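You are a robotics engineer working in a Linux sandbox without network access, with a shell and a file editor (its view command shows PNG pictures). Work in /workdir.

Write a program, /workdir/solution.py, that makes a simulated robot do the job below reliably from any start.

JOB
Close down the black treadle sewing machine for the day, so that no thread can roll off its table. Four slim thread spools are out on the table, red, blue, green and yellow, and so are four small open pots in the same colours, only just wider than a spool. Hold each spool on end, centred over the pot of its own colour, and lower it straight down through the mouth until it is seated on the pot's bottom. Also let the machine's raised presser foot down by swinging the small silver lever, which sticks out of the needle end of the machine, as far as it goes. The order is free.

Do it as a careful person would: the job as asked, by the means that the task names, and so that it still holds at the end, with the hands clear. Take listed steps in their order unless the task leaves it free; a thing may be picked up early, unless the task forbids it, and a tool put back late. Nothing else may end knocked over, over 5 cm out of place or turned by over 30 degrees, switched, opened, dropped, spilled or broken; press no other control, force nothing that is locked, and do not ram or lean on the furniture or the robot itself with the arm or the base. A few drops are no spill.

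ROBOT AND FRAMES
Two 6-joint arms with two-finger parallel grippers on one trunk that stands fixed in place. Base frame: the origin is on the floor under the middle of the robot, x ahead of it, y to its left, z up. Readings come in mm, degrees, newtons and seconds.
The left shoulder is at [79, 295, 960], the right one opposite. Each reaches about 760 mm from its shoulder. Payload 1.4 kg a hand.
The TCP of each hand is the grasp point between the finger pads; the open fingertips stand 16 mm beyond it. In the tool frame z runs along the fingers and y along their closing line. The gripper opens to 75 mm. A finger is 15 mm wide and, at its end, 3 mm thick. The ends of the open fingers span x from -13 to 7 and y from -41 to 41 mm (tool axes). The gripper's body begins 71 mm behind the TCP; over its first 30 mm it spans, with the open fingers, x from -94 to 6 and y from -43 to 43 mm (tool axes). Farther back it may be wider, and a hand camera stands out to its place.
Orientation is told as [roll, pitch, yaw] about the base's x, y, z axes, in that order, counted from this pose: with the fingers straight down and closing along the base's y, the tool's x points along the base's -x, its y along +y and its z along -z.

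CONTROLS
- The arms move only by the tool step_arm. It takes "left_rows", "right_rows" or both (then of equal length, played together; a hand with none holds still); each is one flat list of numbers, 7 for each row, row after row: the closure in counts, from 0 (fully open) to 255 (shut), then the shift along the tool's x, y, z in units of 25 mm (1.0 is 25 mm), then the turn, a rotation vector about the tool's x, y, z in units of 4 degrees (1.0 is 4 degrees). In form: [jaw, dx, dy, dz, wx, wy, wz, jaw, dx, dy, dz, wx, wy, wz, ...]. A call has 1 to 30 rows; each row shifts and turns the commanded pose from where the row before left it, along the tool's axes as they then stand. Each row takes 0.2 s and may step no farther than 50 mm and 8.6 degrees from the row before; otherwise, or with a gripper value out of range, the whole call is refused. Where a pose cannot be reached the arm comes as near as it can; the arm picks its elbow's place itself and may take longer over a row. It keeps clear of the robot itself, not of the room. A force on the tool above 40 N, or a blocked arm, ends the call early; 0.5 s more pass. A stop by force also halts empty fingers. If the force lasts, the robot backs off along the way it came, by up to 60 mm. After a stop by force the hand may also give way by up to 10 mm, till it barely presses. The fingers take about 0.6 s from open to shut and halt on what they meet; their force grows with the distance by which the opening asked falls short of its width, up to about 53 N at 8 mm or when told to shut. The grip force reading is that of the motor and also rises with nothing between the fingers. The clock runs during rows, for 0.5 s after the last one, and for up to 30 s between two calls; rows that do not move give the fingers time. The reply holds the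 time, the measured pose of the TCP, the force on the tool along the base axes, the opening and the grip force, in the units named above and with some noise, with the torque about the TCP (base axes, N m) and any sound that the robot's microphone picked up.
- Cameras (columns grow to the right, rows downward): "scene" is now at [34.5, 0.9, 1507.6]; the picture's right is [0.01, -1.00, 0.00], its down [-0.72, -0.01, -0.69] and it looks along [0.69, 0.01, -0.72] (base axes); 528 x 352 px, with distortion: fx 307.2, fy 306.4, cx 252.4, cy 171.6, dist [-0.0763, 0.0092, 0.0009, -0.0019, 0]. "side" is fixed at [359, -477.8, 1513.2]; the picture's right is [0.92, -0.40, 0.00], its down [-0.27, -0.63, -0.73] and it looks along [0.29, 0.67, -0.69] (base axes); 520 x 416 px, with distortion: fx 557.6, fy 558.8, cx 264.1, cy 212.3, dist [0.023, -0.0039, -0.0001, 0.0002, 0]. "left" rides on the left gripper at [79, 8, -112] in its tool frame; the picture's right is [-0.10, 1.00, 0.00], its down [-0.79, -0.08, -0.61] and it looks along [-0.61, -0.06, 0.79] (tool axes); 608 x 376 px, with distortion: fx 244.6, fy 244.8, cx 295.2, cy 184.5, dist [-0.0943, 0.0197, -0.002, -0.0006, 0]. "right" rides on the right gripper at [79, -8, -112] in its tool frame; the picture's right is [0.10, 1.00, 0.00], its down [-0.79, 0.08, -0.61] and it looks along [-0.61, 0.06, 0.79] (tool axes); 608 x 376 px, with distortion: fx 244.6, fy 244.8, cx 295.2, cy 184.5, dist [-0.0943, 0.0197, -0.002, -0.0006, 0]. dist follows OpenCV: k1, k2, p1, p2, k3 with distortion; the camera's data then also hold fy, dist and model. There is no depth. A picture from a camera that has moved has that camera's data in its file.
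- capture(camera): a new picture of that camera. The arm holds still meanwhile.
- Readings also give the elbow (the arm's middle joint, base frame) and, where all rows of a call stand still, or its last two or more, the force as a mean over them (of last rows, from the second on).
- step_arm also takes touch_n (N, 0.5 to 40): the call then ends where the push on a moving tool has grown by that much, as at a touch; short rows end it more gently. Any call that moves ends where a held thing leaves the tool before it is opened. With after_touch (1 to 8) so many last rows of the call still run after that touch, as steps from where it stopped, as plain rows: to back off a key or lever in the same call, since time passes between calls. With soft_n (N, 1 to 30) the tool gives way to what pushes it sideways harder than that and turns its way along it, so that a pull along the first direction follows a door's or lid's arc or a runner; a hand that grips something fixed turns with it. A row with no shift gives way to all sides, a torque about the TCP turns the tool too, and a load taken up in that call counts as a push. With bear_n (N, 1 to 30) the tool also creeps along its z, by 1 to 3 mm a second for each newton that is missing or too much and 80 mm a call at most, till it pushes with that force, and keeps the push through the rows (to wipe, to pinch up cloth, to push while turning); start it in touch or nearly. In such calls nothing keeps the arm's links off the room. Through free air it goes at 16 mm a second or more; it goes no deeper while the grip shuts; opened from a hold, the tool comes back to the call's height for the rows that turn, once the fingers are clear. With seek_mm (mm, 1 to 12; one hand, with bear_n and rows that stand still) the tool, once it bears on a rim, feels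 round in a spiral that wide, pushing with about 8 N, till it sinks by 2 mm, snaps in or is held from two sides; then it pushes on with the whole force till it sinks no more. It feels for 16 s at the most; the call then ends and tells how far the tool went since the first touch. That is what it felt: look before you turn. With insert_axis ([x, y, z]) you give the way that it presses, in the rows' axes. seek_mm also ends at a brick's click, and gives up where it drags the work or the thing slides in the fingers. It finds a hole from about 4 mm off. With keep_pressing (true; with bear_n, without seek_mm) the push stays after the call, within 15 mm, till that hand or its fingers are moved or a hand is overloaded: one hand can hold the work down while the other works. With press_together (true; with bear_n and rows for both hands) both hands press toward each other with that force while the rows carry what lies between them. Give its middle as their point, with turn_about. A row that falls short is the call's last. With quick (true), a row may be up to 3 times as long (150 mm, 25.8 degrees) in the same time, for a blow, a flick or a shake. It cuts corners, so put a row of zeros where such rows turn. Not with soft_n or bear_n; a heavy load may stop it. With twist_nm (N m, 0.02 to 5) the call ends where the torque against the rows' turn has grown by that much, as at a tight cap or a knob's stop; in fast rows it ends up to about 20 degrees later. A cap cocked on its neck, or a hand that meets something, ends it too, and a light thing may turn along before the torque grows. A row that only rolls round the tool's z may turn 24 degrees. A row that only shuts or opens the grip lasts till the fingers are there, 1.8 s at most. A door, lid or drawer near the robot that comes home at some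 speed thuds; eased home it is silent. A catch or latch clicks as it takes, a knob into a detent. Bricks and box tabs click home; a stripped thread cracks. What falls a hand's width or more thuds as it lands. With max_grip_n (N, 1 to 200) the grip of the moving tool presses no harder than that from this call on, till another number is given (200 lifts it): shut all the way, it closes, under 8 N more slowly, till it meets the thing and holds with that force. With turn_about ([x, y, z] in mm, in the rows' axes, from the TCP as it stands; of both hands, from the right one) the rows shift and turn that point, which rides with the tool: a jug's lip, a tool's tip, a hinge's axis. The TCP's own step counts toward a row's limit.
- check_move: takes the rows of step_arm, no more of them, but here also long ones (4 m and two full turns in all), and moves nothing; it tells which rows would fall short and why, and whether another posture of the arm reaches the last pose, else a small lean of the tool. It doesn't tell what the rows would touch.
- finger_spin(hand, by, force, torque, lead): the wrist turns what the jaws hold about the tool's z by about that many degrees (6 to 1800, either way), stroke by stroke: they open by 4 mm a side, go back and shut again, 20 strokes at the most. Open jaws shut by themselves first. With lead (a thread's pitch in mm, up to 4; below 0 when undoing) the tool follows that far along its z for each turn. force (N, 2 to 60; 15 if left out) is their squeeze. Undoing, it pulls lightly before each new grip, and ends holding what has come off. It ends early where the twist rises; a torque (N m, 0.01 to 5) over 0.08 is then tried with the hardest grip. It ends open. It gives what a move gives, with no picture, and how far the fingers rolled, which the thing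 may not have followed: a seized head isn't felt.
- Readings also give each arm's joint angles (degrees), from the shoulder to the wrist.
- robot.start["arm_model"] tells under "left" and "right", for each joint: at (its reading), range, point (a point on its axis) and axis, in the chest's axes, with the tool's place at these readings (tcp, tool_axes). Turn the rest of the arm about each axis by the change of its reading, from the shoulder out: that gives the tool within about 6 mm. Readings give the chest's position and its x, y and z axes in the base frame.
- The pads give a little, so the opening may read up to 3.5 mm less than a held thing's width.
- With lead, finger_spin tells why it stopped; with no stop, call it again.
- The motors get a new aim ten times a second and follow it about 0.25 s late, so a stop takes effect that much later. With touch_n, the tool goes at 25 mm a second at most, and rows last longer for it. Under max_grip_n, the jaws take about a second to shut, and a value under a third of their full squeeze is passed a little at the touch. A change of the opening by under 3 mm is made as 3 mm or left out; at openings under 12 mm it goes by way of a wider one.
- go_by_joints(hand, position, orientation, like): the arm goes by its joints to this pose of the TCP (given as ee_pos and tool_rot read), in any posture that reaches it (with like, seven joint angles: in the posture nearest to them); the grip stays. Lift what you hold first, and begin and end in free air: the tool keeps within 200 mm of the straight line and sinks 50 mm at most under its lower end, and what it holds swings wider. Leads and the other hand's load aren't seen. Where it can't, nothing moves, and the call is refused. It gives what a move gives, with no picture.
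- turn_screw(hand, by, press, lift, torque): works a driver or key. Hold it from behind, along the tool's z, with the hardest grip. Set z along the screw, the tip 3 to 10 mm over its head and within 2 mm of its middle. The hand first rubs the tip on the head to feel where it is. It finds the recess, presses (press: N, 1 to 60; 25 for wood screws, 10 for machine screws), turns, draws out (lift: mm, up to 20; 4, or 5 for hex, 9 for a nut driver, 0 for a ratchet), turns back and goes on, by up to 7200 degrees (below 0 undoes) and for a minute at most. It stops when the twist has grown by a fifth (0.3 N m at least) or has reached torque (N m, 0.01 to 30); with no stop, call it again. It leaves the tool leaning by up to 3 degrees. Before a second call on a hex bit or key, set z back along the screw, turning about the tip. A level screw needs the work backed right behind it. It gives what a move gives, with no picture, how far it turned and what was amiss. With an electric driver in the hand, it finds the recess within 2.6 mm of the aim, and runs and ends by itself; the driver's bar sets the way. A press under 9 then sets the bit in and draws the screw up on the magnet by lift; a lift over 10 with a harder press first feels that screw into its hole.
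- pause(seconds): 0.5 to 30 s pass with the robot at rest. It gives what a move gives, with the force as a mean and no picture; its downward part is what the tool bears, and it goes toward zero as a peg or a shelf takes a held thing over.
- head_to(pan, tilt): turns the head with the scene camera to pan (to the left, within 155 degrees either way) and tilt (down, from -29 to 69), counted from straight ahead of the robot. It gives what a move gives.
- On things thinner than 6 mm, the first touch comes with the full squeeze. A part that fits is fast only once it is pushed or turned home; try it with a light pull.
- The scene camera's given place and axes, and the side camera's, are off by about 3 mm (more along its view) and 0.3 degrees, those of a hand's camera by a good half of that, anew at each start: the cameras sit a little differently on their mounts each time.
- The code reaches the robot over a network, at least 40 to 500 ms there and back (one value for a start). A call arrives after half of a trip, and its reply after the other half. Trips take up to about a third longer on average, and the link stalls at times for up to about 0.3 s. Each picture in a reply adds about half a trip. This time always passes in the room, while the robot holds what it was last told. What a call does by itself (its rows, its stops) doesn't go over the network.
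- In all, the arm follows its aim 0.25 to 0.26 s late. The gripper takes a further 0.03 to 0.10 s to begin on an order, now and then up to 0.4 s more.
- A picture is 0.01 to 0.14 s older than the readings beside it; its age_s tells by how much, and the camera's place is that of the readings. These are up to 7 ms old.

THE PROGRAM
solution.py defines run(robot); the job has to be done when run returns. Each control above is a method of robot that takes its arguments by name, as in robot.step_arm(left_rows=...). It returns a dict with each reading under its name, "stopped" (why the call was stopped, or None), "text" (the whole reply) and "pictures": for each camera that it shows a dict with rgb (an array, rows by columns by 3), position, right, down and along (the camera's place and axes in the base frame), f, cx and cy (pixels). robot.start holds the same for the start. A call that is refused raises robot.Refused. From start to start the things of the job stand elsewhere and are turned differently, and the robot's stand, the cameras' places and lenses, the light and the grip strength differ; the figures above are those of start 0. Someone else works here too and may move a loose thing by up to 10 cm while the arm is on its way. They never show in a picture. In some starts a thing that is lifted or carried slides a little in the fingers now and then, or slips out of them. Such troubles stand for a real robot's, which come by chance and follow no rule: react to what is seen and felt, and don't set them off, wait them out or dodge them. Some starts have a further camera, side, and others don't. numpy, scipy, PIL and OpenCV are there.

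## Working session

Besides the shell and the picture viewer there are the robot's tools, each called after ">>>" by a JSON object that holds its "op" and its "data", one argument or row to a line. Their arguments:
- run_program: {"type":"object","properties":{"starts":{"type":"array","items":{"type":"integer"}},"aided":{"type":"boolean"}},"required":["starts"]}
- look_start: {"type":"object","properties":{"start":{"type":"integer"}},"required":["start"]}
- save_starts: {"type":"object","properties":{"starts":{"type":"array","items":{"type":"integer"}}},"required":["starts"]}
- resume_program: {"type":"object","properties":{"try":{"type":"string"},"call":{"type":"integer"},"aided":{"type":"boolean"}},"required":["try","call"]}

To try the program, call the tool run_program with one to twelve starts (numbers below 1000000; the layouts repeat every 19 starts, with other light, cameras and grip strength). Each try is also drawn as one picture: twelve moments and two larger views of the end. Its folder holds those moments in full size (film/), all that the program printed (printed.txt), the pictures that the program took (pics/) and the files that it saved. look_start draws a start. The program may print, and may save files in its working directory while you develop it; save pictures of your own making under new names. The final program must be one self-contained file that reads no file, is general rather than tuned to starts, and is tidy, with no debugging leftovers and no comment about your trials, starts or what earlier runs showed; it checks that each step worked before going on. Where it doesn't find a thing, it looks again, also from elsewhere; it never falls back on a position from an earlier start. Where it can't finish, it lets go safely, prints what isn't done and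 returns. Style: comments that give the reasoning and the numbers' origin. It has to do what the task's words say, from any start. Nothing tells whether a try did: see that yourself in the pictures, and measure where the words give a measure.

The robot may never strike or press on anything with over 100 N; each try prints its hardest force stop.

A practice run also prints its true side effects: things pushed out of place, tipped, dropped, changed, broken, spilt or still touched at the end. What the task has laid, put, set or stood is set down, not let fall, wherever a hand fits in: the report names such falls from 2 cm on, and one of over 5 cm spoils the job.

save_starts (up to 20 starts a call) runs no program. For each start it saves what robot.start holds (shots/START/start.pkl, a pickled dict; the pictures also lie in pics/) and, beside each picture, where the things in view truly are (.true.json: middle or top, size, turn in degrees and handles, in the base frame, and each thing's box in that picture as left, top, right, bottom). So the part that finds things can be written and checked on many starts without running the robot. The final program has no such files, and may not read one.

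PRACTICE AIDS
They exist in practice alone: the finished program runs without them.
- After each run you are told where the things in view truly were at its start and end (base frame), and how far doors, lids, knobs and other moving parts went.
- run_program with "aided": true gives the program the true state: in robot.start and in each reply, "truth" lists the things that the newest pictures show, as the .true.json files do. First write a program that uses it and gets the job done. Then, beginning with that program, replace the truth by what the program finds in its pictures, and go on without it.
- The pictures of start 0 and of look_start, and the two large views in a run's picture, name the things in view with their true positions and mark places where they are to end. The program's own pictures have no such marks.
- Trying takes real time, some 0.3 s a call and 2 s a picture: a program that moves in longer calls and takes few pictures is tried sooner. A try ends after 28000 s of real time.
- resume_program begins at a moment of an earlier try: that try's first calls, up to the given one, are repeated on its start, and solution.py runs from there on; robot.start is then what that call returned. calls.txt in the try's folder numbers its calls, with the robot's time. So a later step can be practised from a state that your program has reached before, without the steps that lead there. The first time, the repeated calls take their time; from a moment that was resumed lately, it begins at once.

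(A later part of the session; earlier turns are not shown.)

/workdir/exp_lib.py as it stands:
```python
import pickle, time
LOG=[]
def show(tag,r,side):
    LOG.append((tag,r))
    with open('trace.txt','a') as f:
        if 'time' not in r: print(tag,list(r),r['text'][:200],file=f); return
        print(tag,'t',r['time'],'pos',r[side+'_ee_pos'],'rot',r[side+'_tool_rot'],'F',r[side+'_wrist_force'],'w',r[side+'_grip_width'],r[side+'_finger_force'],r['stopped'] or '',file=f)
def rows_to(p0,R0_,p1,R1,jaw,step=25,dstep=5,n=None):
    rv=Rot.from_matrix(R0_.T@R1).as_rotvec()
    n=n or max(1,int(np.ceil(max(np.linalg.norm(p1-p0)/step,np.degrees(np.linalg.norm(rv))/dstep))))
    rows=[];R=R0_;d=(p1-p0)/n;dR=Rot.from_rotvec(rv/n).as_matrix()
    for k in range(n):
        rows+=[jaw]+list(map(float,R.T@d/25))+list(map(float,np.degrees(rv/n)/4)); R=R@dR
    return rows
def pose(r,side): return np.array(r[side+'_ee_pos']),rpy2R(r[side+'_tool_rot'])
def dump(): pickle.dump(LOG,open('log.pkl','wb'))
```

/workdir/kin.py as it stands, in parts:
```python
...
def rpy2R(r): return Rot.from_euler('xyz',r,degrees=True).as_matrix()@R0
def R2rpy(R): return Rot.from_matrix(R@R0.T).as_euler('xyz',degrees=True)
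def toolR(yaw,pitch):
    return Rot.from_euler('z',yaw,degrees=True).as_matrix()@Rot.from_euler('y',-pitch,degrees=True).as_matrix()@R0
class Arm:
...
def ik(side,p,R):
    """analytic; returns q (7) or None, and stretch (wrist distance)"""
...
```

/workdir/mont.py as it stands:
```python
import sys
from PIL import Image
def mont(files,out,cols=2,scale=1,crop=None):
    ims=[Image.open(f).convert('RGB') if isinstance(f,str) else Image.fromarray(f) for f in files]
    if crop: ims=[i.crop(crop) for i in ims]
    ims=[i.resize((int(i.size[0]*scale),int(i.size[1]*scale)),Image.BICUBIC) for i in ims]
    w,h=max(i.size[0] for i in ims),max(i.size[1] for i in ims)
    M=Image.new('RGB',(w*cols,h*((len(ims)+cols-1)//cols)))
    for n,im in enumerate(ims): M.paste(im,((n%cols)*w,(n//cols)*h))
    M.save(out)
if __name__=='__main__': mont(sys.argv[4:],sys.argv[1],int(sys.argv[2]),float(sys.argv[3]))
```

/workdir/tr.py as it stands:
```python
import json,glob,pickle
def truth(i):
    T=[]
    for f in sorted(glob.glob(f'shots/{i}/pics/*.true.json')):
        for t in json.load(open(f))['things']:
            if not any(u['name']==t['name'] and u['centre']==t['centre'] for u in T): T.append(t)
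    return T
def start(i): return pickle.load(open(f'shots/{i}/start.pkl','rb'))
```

View /workdir/v/a.png

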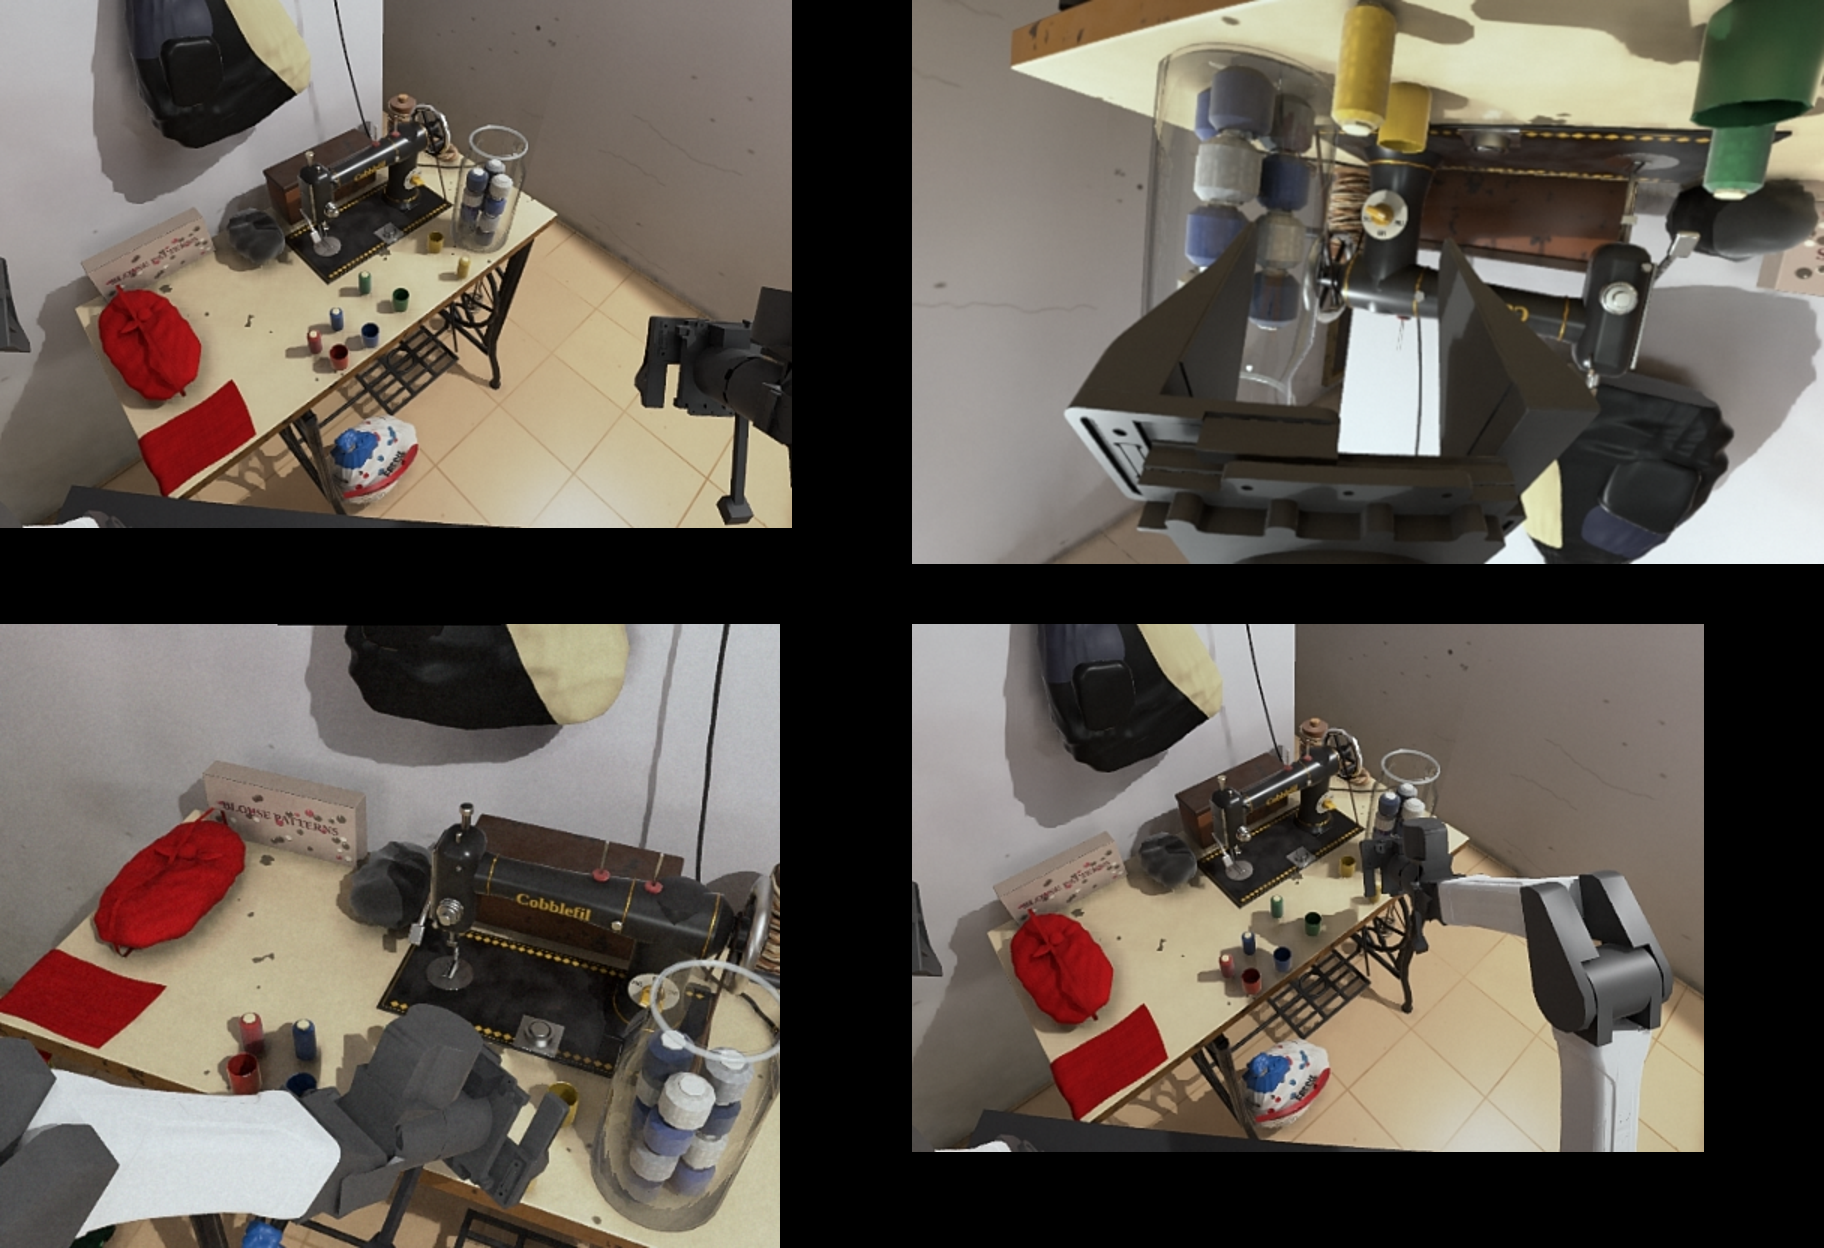

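```bash
cd /workdir; cat > an1.py <<'E'
import pickle; from kin import *
np.set_printoptions(precision=2,suppress=True,linewidth=200)
L=pickle.load(open('runs/003_start0/log.pkl','rb'))
Rt=toolR(17,60); c=np.array([655,-121,812.])-40*Rt[:,2]+[0,0,40]
for tag,r in L:
    if tag.startswith('step'): c=c+2*np.array(eval(tag[5:]))
    if tag.startswith('step') or tag=='pre':
        q,_=ik('right',c,Rt); qm=np.array(r['right_joint angles']); q2,_=ik('right',np.array(r['right_ee_pos']),rpy2R(r['right_tool_rot']))
        k=[0,1,3,4,5,6]
        print(tag[5:16].ljust(12),q2[k],(q-q2)[k],(q2-qm)[k])
for tag,r in L:
    if tag=='cap' and 'right' in r['pictures']:
        p=r['pictures']['right']; print(list(r),p['position'],p['age_s']); break
E
python3 an1.py
```

```text
             [ 16.66  38.71  97.05 -15.26  89.35  -0.68] [-0.    0.51 -0.37 -0.64  0.36  0.51] [-0.04  0.01 -0.05  0.04 -0.05 -0.08]
[0, 1, 0]    [ 16.74  38.68  96.97 -15.45  89.43  -0.33] [ 0.15  0.65 -0.48 -0.38  0.48  0.28] [-0.06 -0.02 -0.03  0.05 -0.07 -0.03]
[0, 1, 0]    [ 16.84  38.8   96.81 -15.51  89.7   -0.23] [ 0.29  0.64 -0.51 -0.23  0.41  0.3 ] [ 0.04  0.    0.11 -0.01  0.   -0.03]
[0, 1, 0]    [ 17.05  38.79  96.79 -15.58  89.78  -0.13] [ 0.31  0.76 -0.69 -0.07  0.53  0.31] [-0.05 -0.01  0.09 -0.08 -0.02 -0.03]
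[0, 1, 0]    [ 17.29  38.91  96.51 -15.42  89.99  -0.  ] [ 0.31  0.75 -0.61 -0.14  0.53  0.3 ] [-0.01 -0.09  0.01  0.08 -0.11 -0.  ]
[0, 1, 0]    [ 17.53  38.97  96.32 -15.49  90.3    0.11] [ 0.3   0.81 -0.62  0.02  0.42  0.3 ] [-0.07 -0.03  0.02  0.01  0.    0.01]
[0, 1, 0]    [ 17.79  39.33  95.86 -15.39  90.53   0.25] [ 0.27  0.56 -0.37  0.02  0.39  0.29] [-0.01  0.03 -0.04  0.11  0.03  0.05]
[0, -1, 0]   [ 17.74  39.34  95.96 -15.6   90.48   0.22] [ 0.09  0.43 -0.26  0.13  0.24  0.2 ] [ 0.04  0.04  0.06 -0.1  -0.02  0.02]
[0, -1, 0]   [ 17.66  39.33  95.91 -15.45  90.5    0.23] [-0.06  0.33 -0.01 -0.12  0.02  0.07] [0.06 0.03 0.01 0.05 0.1  0.03]
[0, -1, 0]   [ 17.44  39.32  95.91 -15.43  90.3    0.17] [-0.08  0.23  0.19 -0.22  0.02  0.01] [-0.06  0.02  0.01  0.07 -0.1  -0.03]
[0, -1, 0]   [ 17.35  39.32  95.86 -15.38  90.3    0.17] [-0.22  0.12  0.44 -0.36 -0.19 -0.11] [-0.05  0.02 -0.04  0.12 -0.1  -0.03]
[0, -1, 0]   [ 17.14  39.34  96.01 -15.55  90.3    0.17] [-0.25 -0.01  0.48 -0.27 -0.39 -0.22] [ 0.04  0.04  0.01 -0.05 -0.   -0.03]
[0, -1, 0]   [ 16.97  39.26  96.39 -15.45  90.13   0.13] [-0.31 -0.03  0.29 -0.45 -0.43 -0.31] [-0.03 -0.04 -0.01  0.05  0.03  0.03]
[0, 0, 1]    [ 16.98  39.26  96.41 -15.47  90.23   0.19] [-0.33 -0.27  0.15 -0.08 -0.53 -0.36] [-0.02 -0.04  0.01  0.03  0.13 -0.01]
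[0, 0, 1]    [ 16.97  39.25  96.41 -15.46  90.22   0.19] [-0.31 -0.48  0.02  0.27 -0.52 -0.36] [ 0.07 -0.05  0.01  0.04  0.12 -0.01]
[0, 0, 1]    [ 16.96  39.3   96.35 -15.26  90.21   0.18] [-0.3  -0.77 -0.05  0.42 -0.51 -0.35] [ 0.06  0.   -0.05  0.04  0.11 -0.02]
[0, 0, 1]    [ 16.93  39.28  96.36 -15.04  90.18   0.17] [-0.27 -0.97 -0.19  0.56 -0.48 -0.34] [ 0.03 -0.02 -0.04 -0.04  0.08  0.07]
[0, 0, 1]    [ 16.93  38.97  96.29 -14.56  90.19   0.17] [-0.28 -0.88 -0.26  0.44 -0.48 -0.34] [ 0.03 -0.03 -0.11  0.14  0.09 -0.03]
[0, 0, 1]    [ 16.92  38.89  96.3  -14.19  90.17   0.16] [-0.26 -1.03 -0.41  0.44 -0.47 -0.34] [ 0.02 -0.01  0.    0.11  0.07 -0.04]
[0, 0, -1]   [ 16.91  38.87  96.3  -14.16  90.16   0.16] [-0.25 -0.78 -0.27  0.05 -0.46 -0.33] [ 0.01 -0.03 -0.    0.14  0.06 -0.04]
[0, 0, -1]   [ 16.89  38.88  96.32 -14.2   90.15   0.15] [-0.24 -0.57 -0.15 -0.28 -0.45 -0.32] [-0.01 -0.02 -0.08  0.1   0.05 -0.05]
[0, 0, -1]   [ 16.89  38.89  96.36 -14.35  90.15   0.15] [-0.23 -0.36 -0.06 -0.48 -0.44 -0.32] [-0.01 -0.01  0.06  0.05  0.05  0.05]
[0, 0, -1]   [ 16.91  38.9   96.42 -14.82  90.17   0.16] [-0.26 -0.14  0.01 -0.37 -0.47 -0.33] [ 0.01  0.    0.02 -0.02  0.07  0.06]
[0, 0, -1]   [ 16.9   38.94  96.39 -14.93  90.16   0.15] [-0.24  0.06  0.17 -0.62 -0.46 -0.32] [ 0.    0.04 -0.01 -0.03  0.06  0.05]
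[0, 0, -1]   [ 16.83  38.92  96.41 -15.34  90.     0.11] [-0.17  0.3   0.27 -0.57 -0.29 -0.28] [-0.07  0.02  0.01 -0.04 -0.1   0.01]
[0.956, 0.2  [ 16.83  38.96  96.31 -15.18  90.     0.11] [-0.17  0.63 -0.29 -0.44 -0.29 -0.28] [-0.07 -0.04 -0.09  0.12 -0.1   0.01]
[0.956, 0.2  [ 16.83  39.37  95.83 -15.2   90.     0.12] [-0.17  0.6  -0.48 -0.12 -0.3  -0.29] [-0.07  0.07 -0.07  0.1  -0.1   0.02]
[0.956, 0.2  [ 16.84  39.6   95.2  -15.19  90.01   0.12] [-0.18  0.75 -0.51  0.17 -0.3  -0.29] [-0.06 -0.1  -0.    0.11 -0.09  0.02]
[0.956, 0.2  [ 16.85  39.99  94.6  -15.1   90.02   0.13] [-0.19  0.73 -0.6   0.37 -0.31 -0.29] [-0.05 -0.01  0.    0.   -0.08  0.03]
[0.956, 0.2  [ 16.82  40.37  93.83 -14.7   89.99   0.11] [-0.16  0.73 -0.5   0.27 -0.29 -0.28] [-0.08 -0.03  0.03  0.1  -0.11  0.01]
[0.956, 0.2  [ 16.83  40.72  93.12 -14.44  90.     0.11] [-0.16  0.75 -0.48  0.32 -0.29 -0.28] [-0.07 -0.08  0.02 -0.04 -0.1   0.01]
[-0.956, -0  [ 16.82  40.71  93.12 -14.43  89.99   0.11] [-0.15  0.39  0.21  0.   -0.28 -0.27] [ 0.02  0.01  0.02 -0.03 -0.11  0.01]
[-0.956, -0  [ 16.83  40.66  93.53 -14.59  90.     0.12] [-0.17  0.06  0.47 -0.13 -0.3  -0.28] [ 0.03 -0.04  0.13 -0.09 -0.1   0.02]
[-0.956, -0  [ 16.83  40.69  94.33 -14.62  90.     0.11] [-0.17 -0.34  0.35 -0.41 -0.29 -0.28] [ 0.03 -0.01  0.03 -0.02 -0.1   0.01]
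[-0.956, -0  [ 16.81  40.62  94.76 -14.78  89.98   0.11] [-0.15 -0.65  0.6  -0.54 -0.27 -0.28] [ 0.01  0.02 -0.04  0.02 -0.02  0.01]
[-0.956, -0  [ 16.81  40.53  95.54 -15.07  89.98   0.11] [-0.15 -0.94  0.49 -0.55 -0.27 -0.28] [ 0.01 -0.07  0.04 -0.07 -0.02  0.01]
[-0.956, -0  [ 16.82  40.13  96.21 -15.34  89.99   0.11] [-0.16 -0.91  0.47 -0.57 -0.28 -0.28] [ 0.02 -0.07  0.11 -0.04 -0.01  0.01]
['stopped', 'text', 'taken', 'truth', 'pictures'] [ 490.5 -179.5  862.5] 0.039
```

```bash
cd /workdir; cat > e2.py <<'E'
def go(robot,side,p,R):
    r=robot.go_by_joints(hand=side,position=list(map(float,p)),orientation=list(map(float,R2rpy(R)))); show('go',r,side); return r
def run(robot):
    rs=np.random.RandomState(1)
    park={'left':([250,480,1050],toolR(20,30)),'right':([300,-330,1000],toolR(0,45))}
    for s in park: go(robot,s,*park[s])
    r=robot.head_to(pan=0,tilt=50); r=robot.capture(camera='scene'); show('scene',r,'left')
    T=[np.array(t['centre']) for t in r['truth'] if t['name'] in('thread spool','bead pot')]
    rng=np.array(robot.start['arm_model']['left']['range'])
    for side,by in (('left',300),('right',-300)):
        n=0
        while n<14:
            c=T[rs.randint(len(T))]; az=np.degrees(np.arctan2(c[1]-by,c[0]-60))
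            th=rs.uniform(10,55); R=toolR(az+rs.uniform(-25,25),th)
            p=np.array([c[0],c[1],0])+[0,0,rs.uniform(865,890)]-20*R[:,2]*[1,1,0]
            q,D=ik(side,p,R)
            if q is None or D>505 or np.any(q<rng[:,0]-1e-6) or np.any(q>rng[:,1]+1e-6) or p[0]>640: continue
            n+=1
            r=go(robot,side,p,R)
            r=robot.step_arm(**{side+'_rows':[0,0,0,0,0,0,0]}); show('at '+side,r,side)
            r=robot.capture(camera=side); show('pic '+side,r,side)
        go(robot,side,*park[side])
    # look at the right hand with the left camera
    go(robot,'right',[400,-60,1000],toolR(0,0))
    r=go(robot,'left',[380,130,1080],toolR(-90,55)); r=robot.capture(camera='left'); show('hand',r,'left')
    r=go(robot,'right',[400,-60,1000],toolR(80,0)); r=robot.capture(camera='left'); show('hand',r,'left')
    dump()
E
cat kin.py exp_lib.py e2.py > solution.py
```

```text
(no output)
```

>>> {"op": "run_program", "data": {
  "starts": [0,4],
  "aided": true
}}

```text
start 0: the program crashed; ended at 76 s after 91 calls; force stops 0; side effects: none; picture: runs/004_start0/film.png
truly, at the start (base frame, mm): thread spool middle [457.0, 155.0, 788.0], turned -41.0 degrees; bead pot middle [434.0, 107.0, 779.0], turned -101.0 degrees; thread spool middle [509.0, 122.0, 788.0], turned -67.0 degrees; bead pot middle [484.0, 57.0, 779.0], turned 20.0 degrees; thread spool middle [601.0, 78.0, 788.0], turned 122.0 degrees; bead pot middle [569.0, 5.0, 779.0], turned -110.0 degrees; thread spool middle [655.0, -121.0, 788.0], turned -65.0 degrees; bead pot middle [731.0, -64.0, 779.0], turned -143.0 degrees; treadle machine foot lever middle [687.0, 194.0, 847.0], turned to 50.0 degrees (shut 0.0, open 50.0); red sash middle [254.0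, 347.0, 727.0], its own corners [[176.0, 344.0, 605.0], [292.0, 226.0, 761.0], [386.0, 294.0, 762.0], [258.0, 421.0, 627.0]], 54% lying open; tied bundle middle [436.0, 461.0, 798.0], turned -45.0 degrees; treadle machine needle bar middle [718.0, 173.0, 881.0], slid to 0.0 (shut 0.0, open 28.0); rag ball middle [709.0, 328.0, 799.0], turned -45.0 degrees
truly, at the end (base frame, mm): thread spool middle [457.0, 155.0, 788.0], turned -41.0 degrees; bead pot middle [434.0, 107.0, 779.0], turned -101.0 degrees; thread spool middle [509.0, 122.0, 788.0], turned -67.0 degrees; bead pot middle [484.0, 57.0, 779.0], turned 20.0 degrees; thread spool middle [601.0, 78.0, 788.0], turned 122.0 degrees; bead pot middle [569.0, 5.0, 779.0], turned -110.0 degrees; thread spool middle [655.0, -121.0, 788.0], turned -65.0 degrees; bead pot middle [731.0, -64.0, 779.0], turned -143.0 degrees; treadle machine foot lever middle [687.0, 194.0, 847.0], turned to 50.0 degrees (shut 0.0, open 50.0); tied bundle middle [436.0, 461.0, 798.0], turned -45.0 degrees; red sash middle [254.0, 347.0, 727.0], its own corners [[176.0, 344.0, 605.0], [292.0, 226.0, 761.0], [386.0, 294.0, 762.0], [258.0, 421.0, 627.0]], 54% lying open; pattern box middle [618.0, 519.0, 812.0], turned -45.0 degrees
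truly, parts that move: treadle machine foot lever turns from 0 (shut) to 50 (open) degrees: 50 at the start, 50 to 50 on the way, 50 at the end; treadle machine needle bar slides from 0 (shut) to 28 (open) mm: 0 at the start, 0 to 0 on the way, 0 at the end; treadle machine presser foot slides from 0 (shut) to 12 (open) mm: 11.5 at the start, 11.5 to 11.5 on the way, 11.5 at the end; treadle machine stitch dial turns from 0 (shut) to 140 (open) degrees: 0 at the start, 0 to 0 on the way, 0 at the end
Traceback (most recent call last):
  File "solution.py", line 78, in run
    go(robot,'right',[400,-60,1000],toolR(0,0))
    ~~^^^^^^^^^^^^^^^^^^^^^^^^^^^^^^^^^^^^^^^^^
  File "solution.py", line 56, in go
    r=robot.go_by_joints(hand=side,position=list(map(float,p)),orientation=list(map(float,R2rpy(R)))); show('go',r,side); return r
Refused: it found no way there; nothing moved

start 4: the program crashed; ended at 95 s after 91 calls; force stops 0; side effects: none; picture: runs/004_start4/film.png
truly, at the start (base frame, mm): thread spool middle [539.0, 93.0, 788.0], turned 163.0 degrees; bead pot middle [479.0, 65.0, 779.0], turned -138.0 degrees; thread spool middle [629.0, -3.0, 788.0], turned 48.0 degrees; bead pot middle [547.0, -46.0, 779.0], turned 37.0 degrees; thread spool middle [677.0, -56.0, 788.0], turned -70.0 degrees; bead pot middle [630.0, -99.0, 779.0], turned -53.0 degrees; thread spool middle [709.0, -88.0, 788.0], turned 144.0 degrees; bead pot middle [682.0, -179.0, 779.0], turned 156.0 degrees; treadle machine foot lever middle [722.0, 88.0, 847.0], turned to 50.0 degrees (shut 0.0, open 50.0); tied bundle middle [471.0, 355.0, 798.0], turned -45.0 degrees; red sash middle [289.0, 241.0, 727.0], its own corners [[211.0, 238.0, 605.0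], [327.0, 120.0, 761.0], [421.0, 188.0, 762.0], [294.0, 315.0, 627.0]], 54% lying open; pattern box middle [653.0, 413.0, 812.0], turned -45.0 degrees
truly, at the end (base frame, mm): thread spool middle [539.0, 93.0, 788.0], turned 163.0 degrees; bead pot middle [479.0, 65.0, 779.0], turned -138.0 degrees; thread spool middle [629.0, -3.0, 788.0], turned 48.0 degrees; bead pot middle [547.0, -46.0, 779.0], turned 37.0 degrees; thread spool middle [677.0, -56.0, 788.0], turned -70.0 degrees; bead pot middle [630.0, -99.0, 779.0], turned -53.0 degrees; thread spool middle [709.0, -88.0, 788.0], turned 144.0 degrees; bead pot middle [682.0, -179.0, 779.0], turned 156.0 degrees; treadle machine foot lever middle [722.0, 88.0, 847.0], turned to 50.0 degrees (shut 0.0, open 50.0); tied bundle middle [471.0, 355.0, 798.0], turned -45.0 degrees; red sash middle [289.0, 241.0, 727.0], its own corners [[211.0, 238.0, 605.0], [327.0, 120.0, 761.0], [421.0, 188.0, 762.0], [294.0, 315.0, 627.0]], 54% lying open
truly, parts that move: treadle machine foot lever turns from 0 (shut) to 50 (open) degrees: 50 at the start, 50 to 50 on the way, 50 at the end; treadle machine needle bar slides from 0 (shut) to 28 (open) mm: 0 at the start, 0 to 0 on the way, 0 at the end; treadle machine presser foot slides from 0 (shut) to 12 (open) mm: 11.5 at the start, 11.5 to 11.5 on the way, 11.5 at the end; treadle machine stitch dial turns from 0 (shut) to 140 (open) degrees: 0 at the start, 0 to 0 on the way, 0 at the end
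Traceback (most recent call last):
  File "solution.py", line 78, in run
    go(robot,'right',[400,-60,1000],toolR(0,0))
    ~~^^^^^^^^^^^^^^^^^^^^^^^^^^^^^^^^^^^^^^^^^
  File "solution.py", line 56, in go
    r=robot.go_by_joints(hand=side,position=list(map(float,p)),orientation=list(map(float,R2rpy(R)))); show('go',r,side); return r
Refused: it found no way there; nothing moved
```

```bash
cd /workdir; ls runs/004_start0/pics/*.png | wc -l; python3 - <<'E'
import glob; from mont import mont; from PIL import Image; import numpy as np
f=sorted(glob.glob('runs/004_start0/pics/*.png'))[5:]
mont([np.array(Image.open(x))[::-1,::-1] for x in (f[0],f[2],f[5],f[15],f[17],f[20])],'v/a.png',3,1)
f=sorted(glob.glob('runs/004_start4/pics/*.png'))[5:]
mont([np.array(Image.open(x))[::-1,::-1] for x in (f[0],f[2],f[5],f[15],f[17],f[20])],'v/b.png',3,1)
mont(['v/a.png','v/b.png'],'v/a.png',1,1)
E
```

```text
33
```

View /workdir/v/a.png

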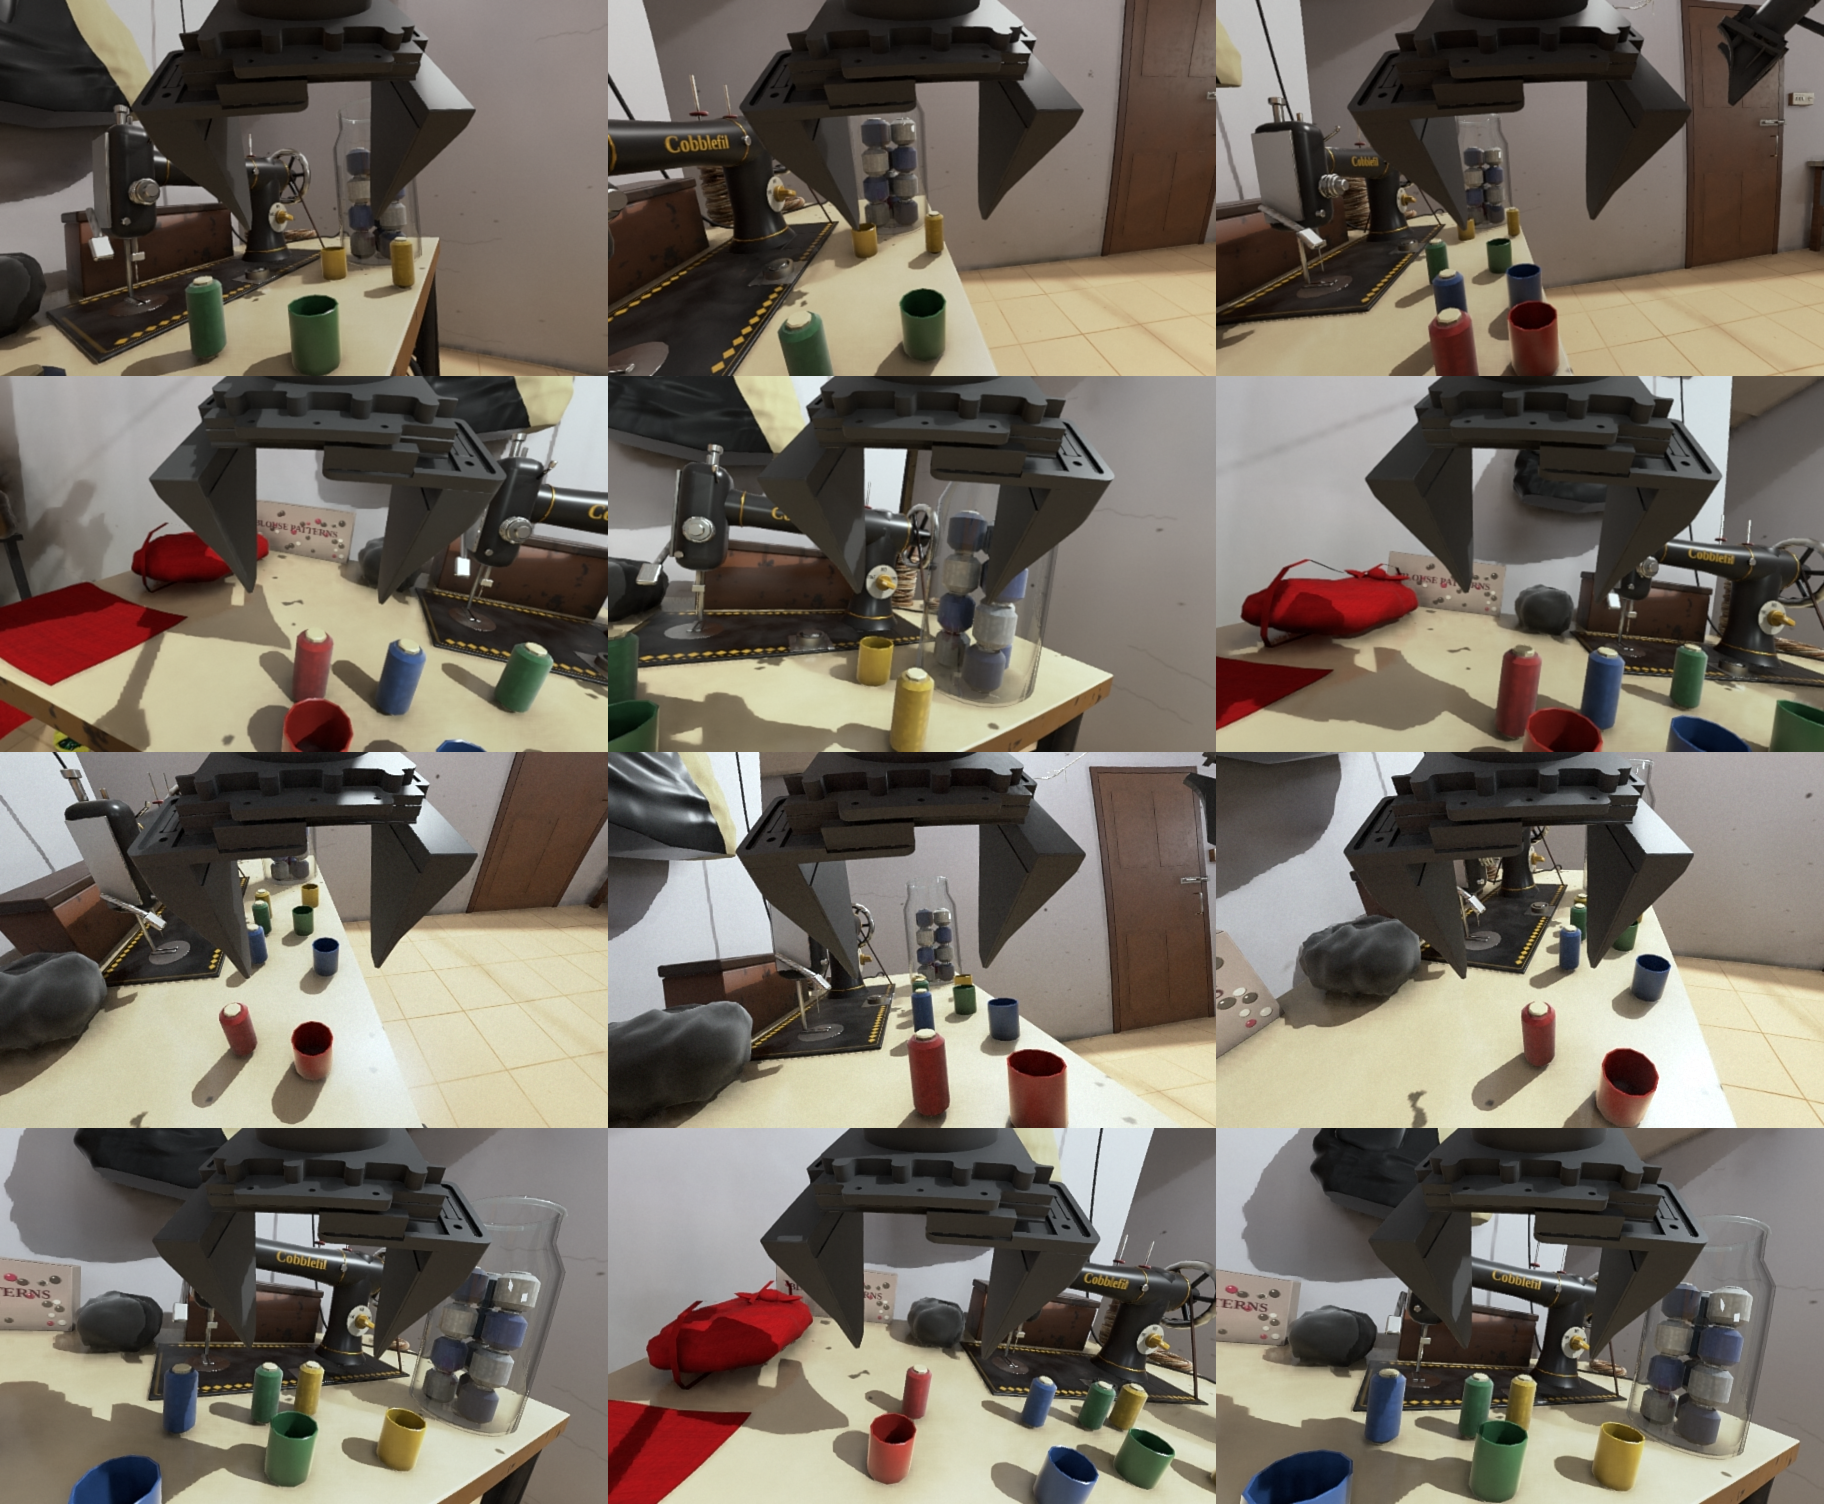

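```bash
cd /workdir; python3 - <<'E'
import glob; from mont import mont; from PIL import Image; import numpy as np
f=sorted(glob.glob('runs/004_start0/pics/*.png'))[5:]
g=sorted(glob.glob('runs/004_start4/pics/*.png'))[5:]
A=lambda x:np.array(Image.open(x))[::-1,::-1]
mont([A(f[0])[266:376,170:350],A(f[17])[250:360,220:400],A(g[5])[240:350,290:470],A(g[20])[240:350,250:430]],'v/a.png',2,4.5)
E
```

```text
(no output)
```

View /workdir/v/a.png

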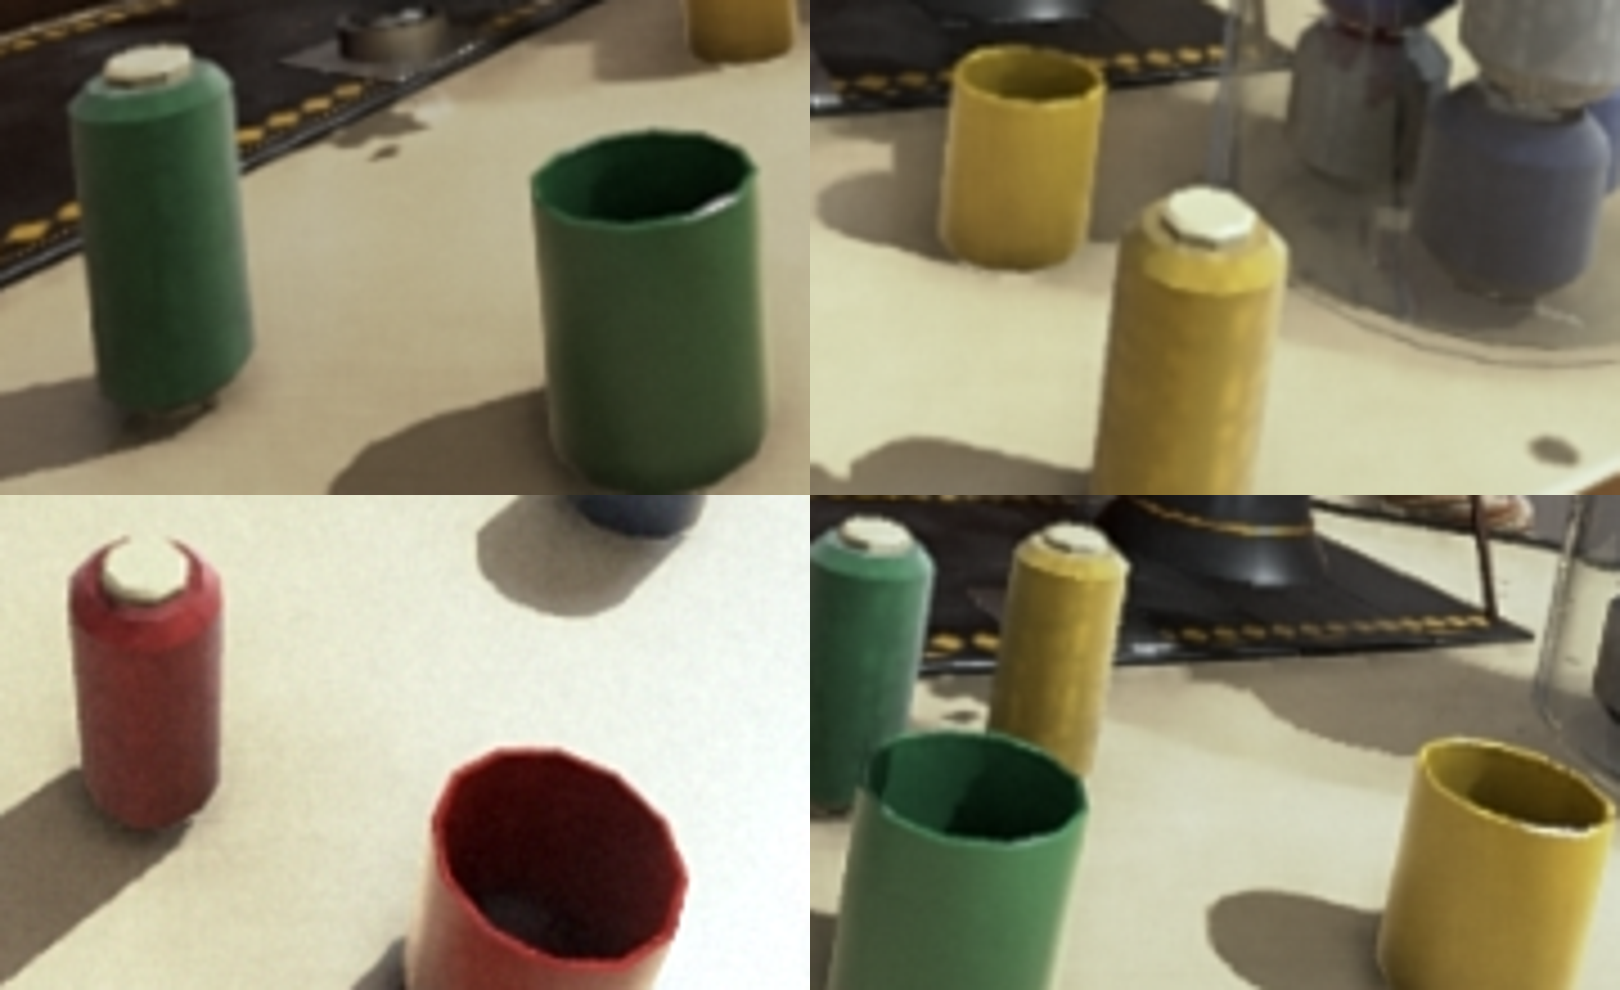

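```bash
cd /workdir
cat > vis.py <<'E'
import numpy as np, cv2, json
from scipy.spatial.transform import Rotation as Rot
from scipy.ndimage import map_coordinates
from PIL import Image
def loadpic(f):
    p=json.load(open(f[:-4]+'.json')); p={k:(np.array(v) if isinstance(v,list) else v) for k,v in p.items()}
    p['rgb']=np.array(Image.open(f).convert('RGB')); return p
def campose(p):
    M=np.array([p['right'],p['down'],p['along']],float).T; u,_,vt=np.linalg.svd(M); return np.array(p['position'],float),u@vt
def project(p,c,R,X):
    Y=(X-c)@R; z=np.maximum(Y[...,2],1e-3); x=Y[...,0]/z; y=Y[...,1]/z; r2=np.minimum(x*x+y*y,4)
    k1,k2,p1,p2,k3=p['dist']; g=1+r2*(k1+r2*(k2+r2*k3))
    return np.stack([p['f']*(x*g+2*p1*x*y+p2*(r2+2*x*x))+p['cx'],p['fy']*(y*g+p1*(r2+2*y*y)+2*p2*x*y)+p['cy']],-1)
E
python3 - <<'E'
from vis import *; from tr import *
import glob
# colour statistics from the saved starts, using true boxes
np.set_printoptions(precision=2,suppress=True,linewidth=200)
pts=[]
for i in range(19):
    s=start(i); T=truth(i)
    for cam in ('side',):
        p=s['pictures'][cam]; c,R=campose(p); im=p['rgb'].astype(float)
        row=[]
        for kind in ('thread spool','bead pot'):
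            O=[t['centre'] for t in T if t['name']==kind]
            for o in O:
                u=project(p,c,R,np.array(o)-[0,0,8]).round().astype(int)
                if 2<u[0]<518 and 2<u[1]<414: row.append(np.median(im[u[1]-1:u[1]+2,u[0]-1:u[0]+2].reshape(-1,3),0).astype(int).tolist())
        if i<7: print(i,row)
E
head -12 runs/004_start0/trace.txt | cut -c1-160
```

```text
0 [[117, 60, 54], [73, 85, 111], [83, 111, 84], [183, 157, 92], [153, 55, 45], [71, 89, 129], [81, 117, 74], [155, 129, 54]]
1 [[110, 50, 46], [46, 59, 82], [57, 81, 61], [139, 119, 60], [143, 51, 41], [63, 82, 117], [68, 102, 66], [184, 156, 63]]
2 [[135, 67, 66], [70, 82, 112], [84, 108, 86], [182, 155, 96], [144, 54, 45], [70, 87, 129], [77, 109, 73], [181, 149, 66]]
3 [[113, 51, 48], [58, 71, 102], [64, 92, 67], [161, 138, 70], [138, 51, 42], [54, 74, 109], [60, 91, 61], [161, 142, 67]]
4 [[168, 97, 92], [113, 123, 145], [117, 135, 113], [204, 188, 125], [186, 80, 66], [95, 103, 126], [21, 31, 20], [60, 47, 22]]
5 [[135, 74, 70], [76, 87, 113], [82, 105, 84], [156, 134, 78], [62, 15, 12], [33, 43, 65], [21, 36, 23], [89, 74, 33]]
6 [[120, 54, 52], [58, 76, 111], [67, 98, 76], [113, 102, 53], [139, 51, 43], [57, 79, 119], [67, 108, 73], [169, 157, 84]]
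go t 1.5 pos [250.3, 481.3, 1050.0] rot [0.0, -29.7, 20.5] F [2.3, -1.0, 0.2] w 75.0 0.0 
go t 3.0 pos [300.7, -330.1, 1001.6] rot [0.2, -44.7, -0.2] F [1.2, 2.6, 3.2] w 75.0 0.0 
scene ['stopped', 'text', 'taken', 'truth', 'pictures'] taken
go t 6.4 pos [549.0, 5.6, 868.1] rot [0.2, -54.6, -9.6] F [-6.4, 4.3, 0.6] w 75.0 0.1 
at left t 7.3 pos [548.9, 5.6, 868.1] rot [0.2, -54.6, -9.6] F [-4.0, 2.1, 0.8] w 75.0 0.1 
pic left ['stopped', 'text', 'taken', 'truth', 'pictures'] taken
go t 8.7 pos [554.6, 6.1, 890.5] rot [0.4, -40.5, -9.0] F [-9.3, 6.9, -1.5] w 75.0 0.0 
at left t 9.6 pos [554.8, 6.2, 890.9] rot [0.4, -40.6, -9.0] F [-6.5, 4.3, -1.3] w 75.0 0.1 
pic left ['stopped', 'text', 'taken', 'truth', 'pictures'] taken
go t 11.0 pos [558.4, 14.1, 878.8] rot [-0.3, -39.5, -44.2] F [7.2, -4.2, -0.1] w 75.0 0.2 
at left t 11.9 pos [558.7, 14.6, 878.7] rot [-0.2, -39.5, -44.4] F [4.9, -2.9, 0.0] w 75.0 0.0 
pic left ['stopped', 'text', 'taken', 'truth', 'pictures'] taken
```

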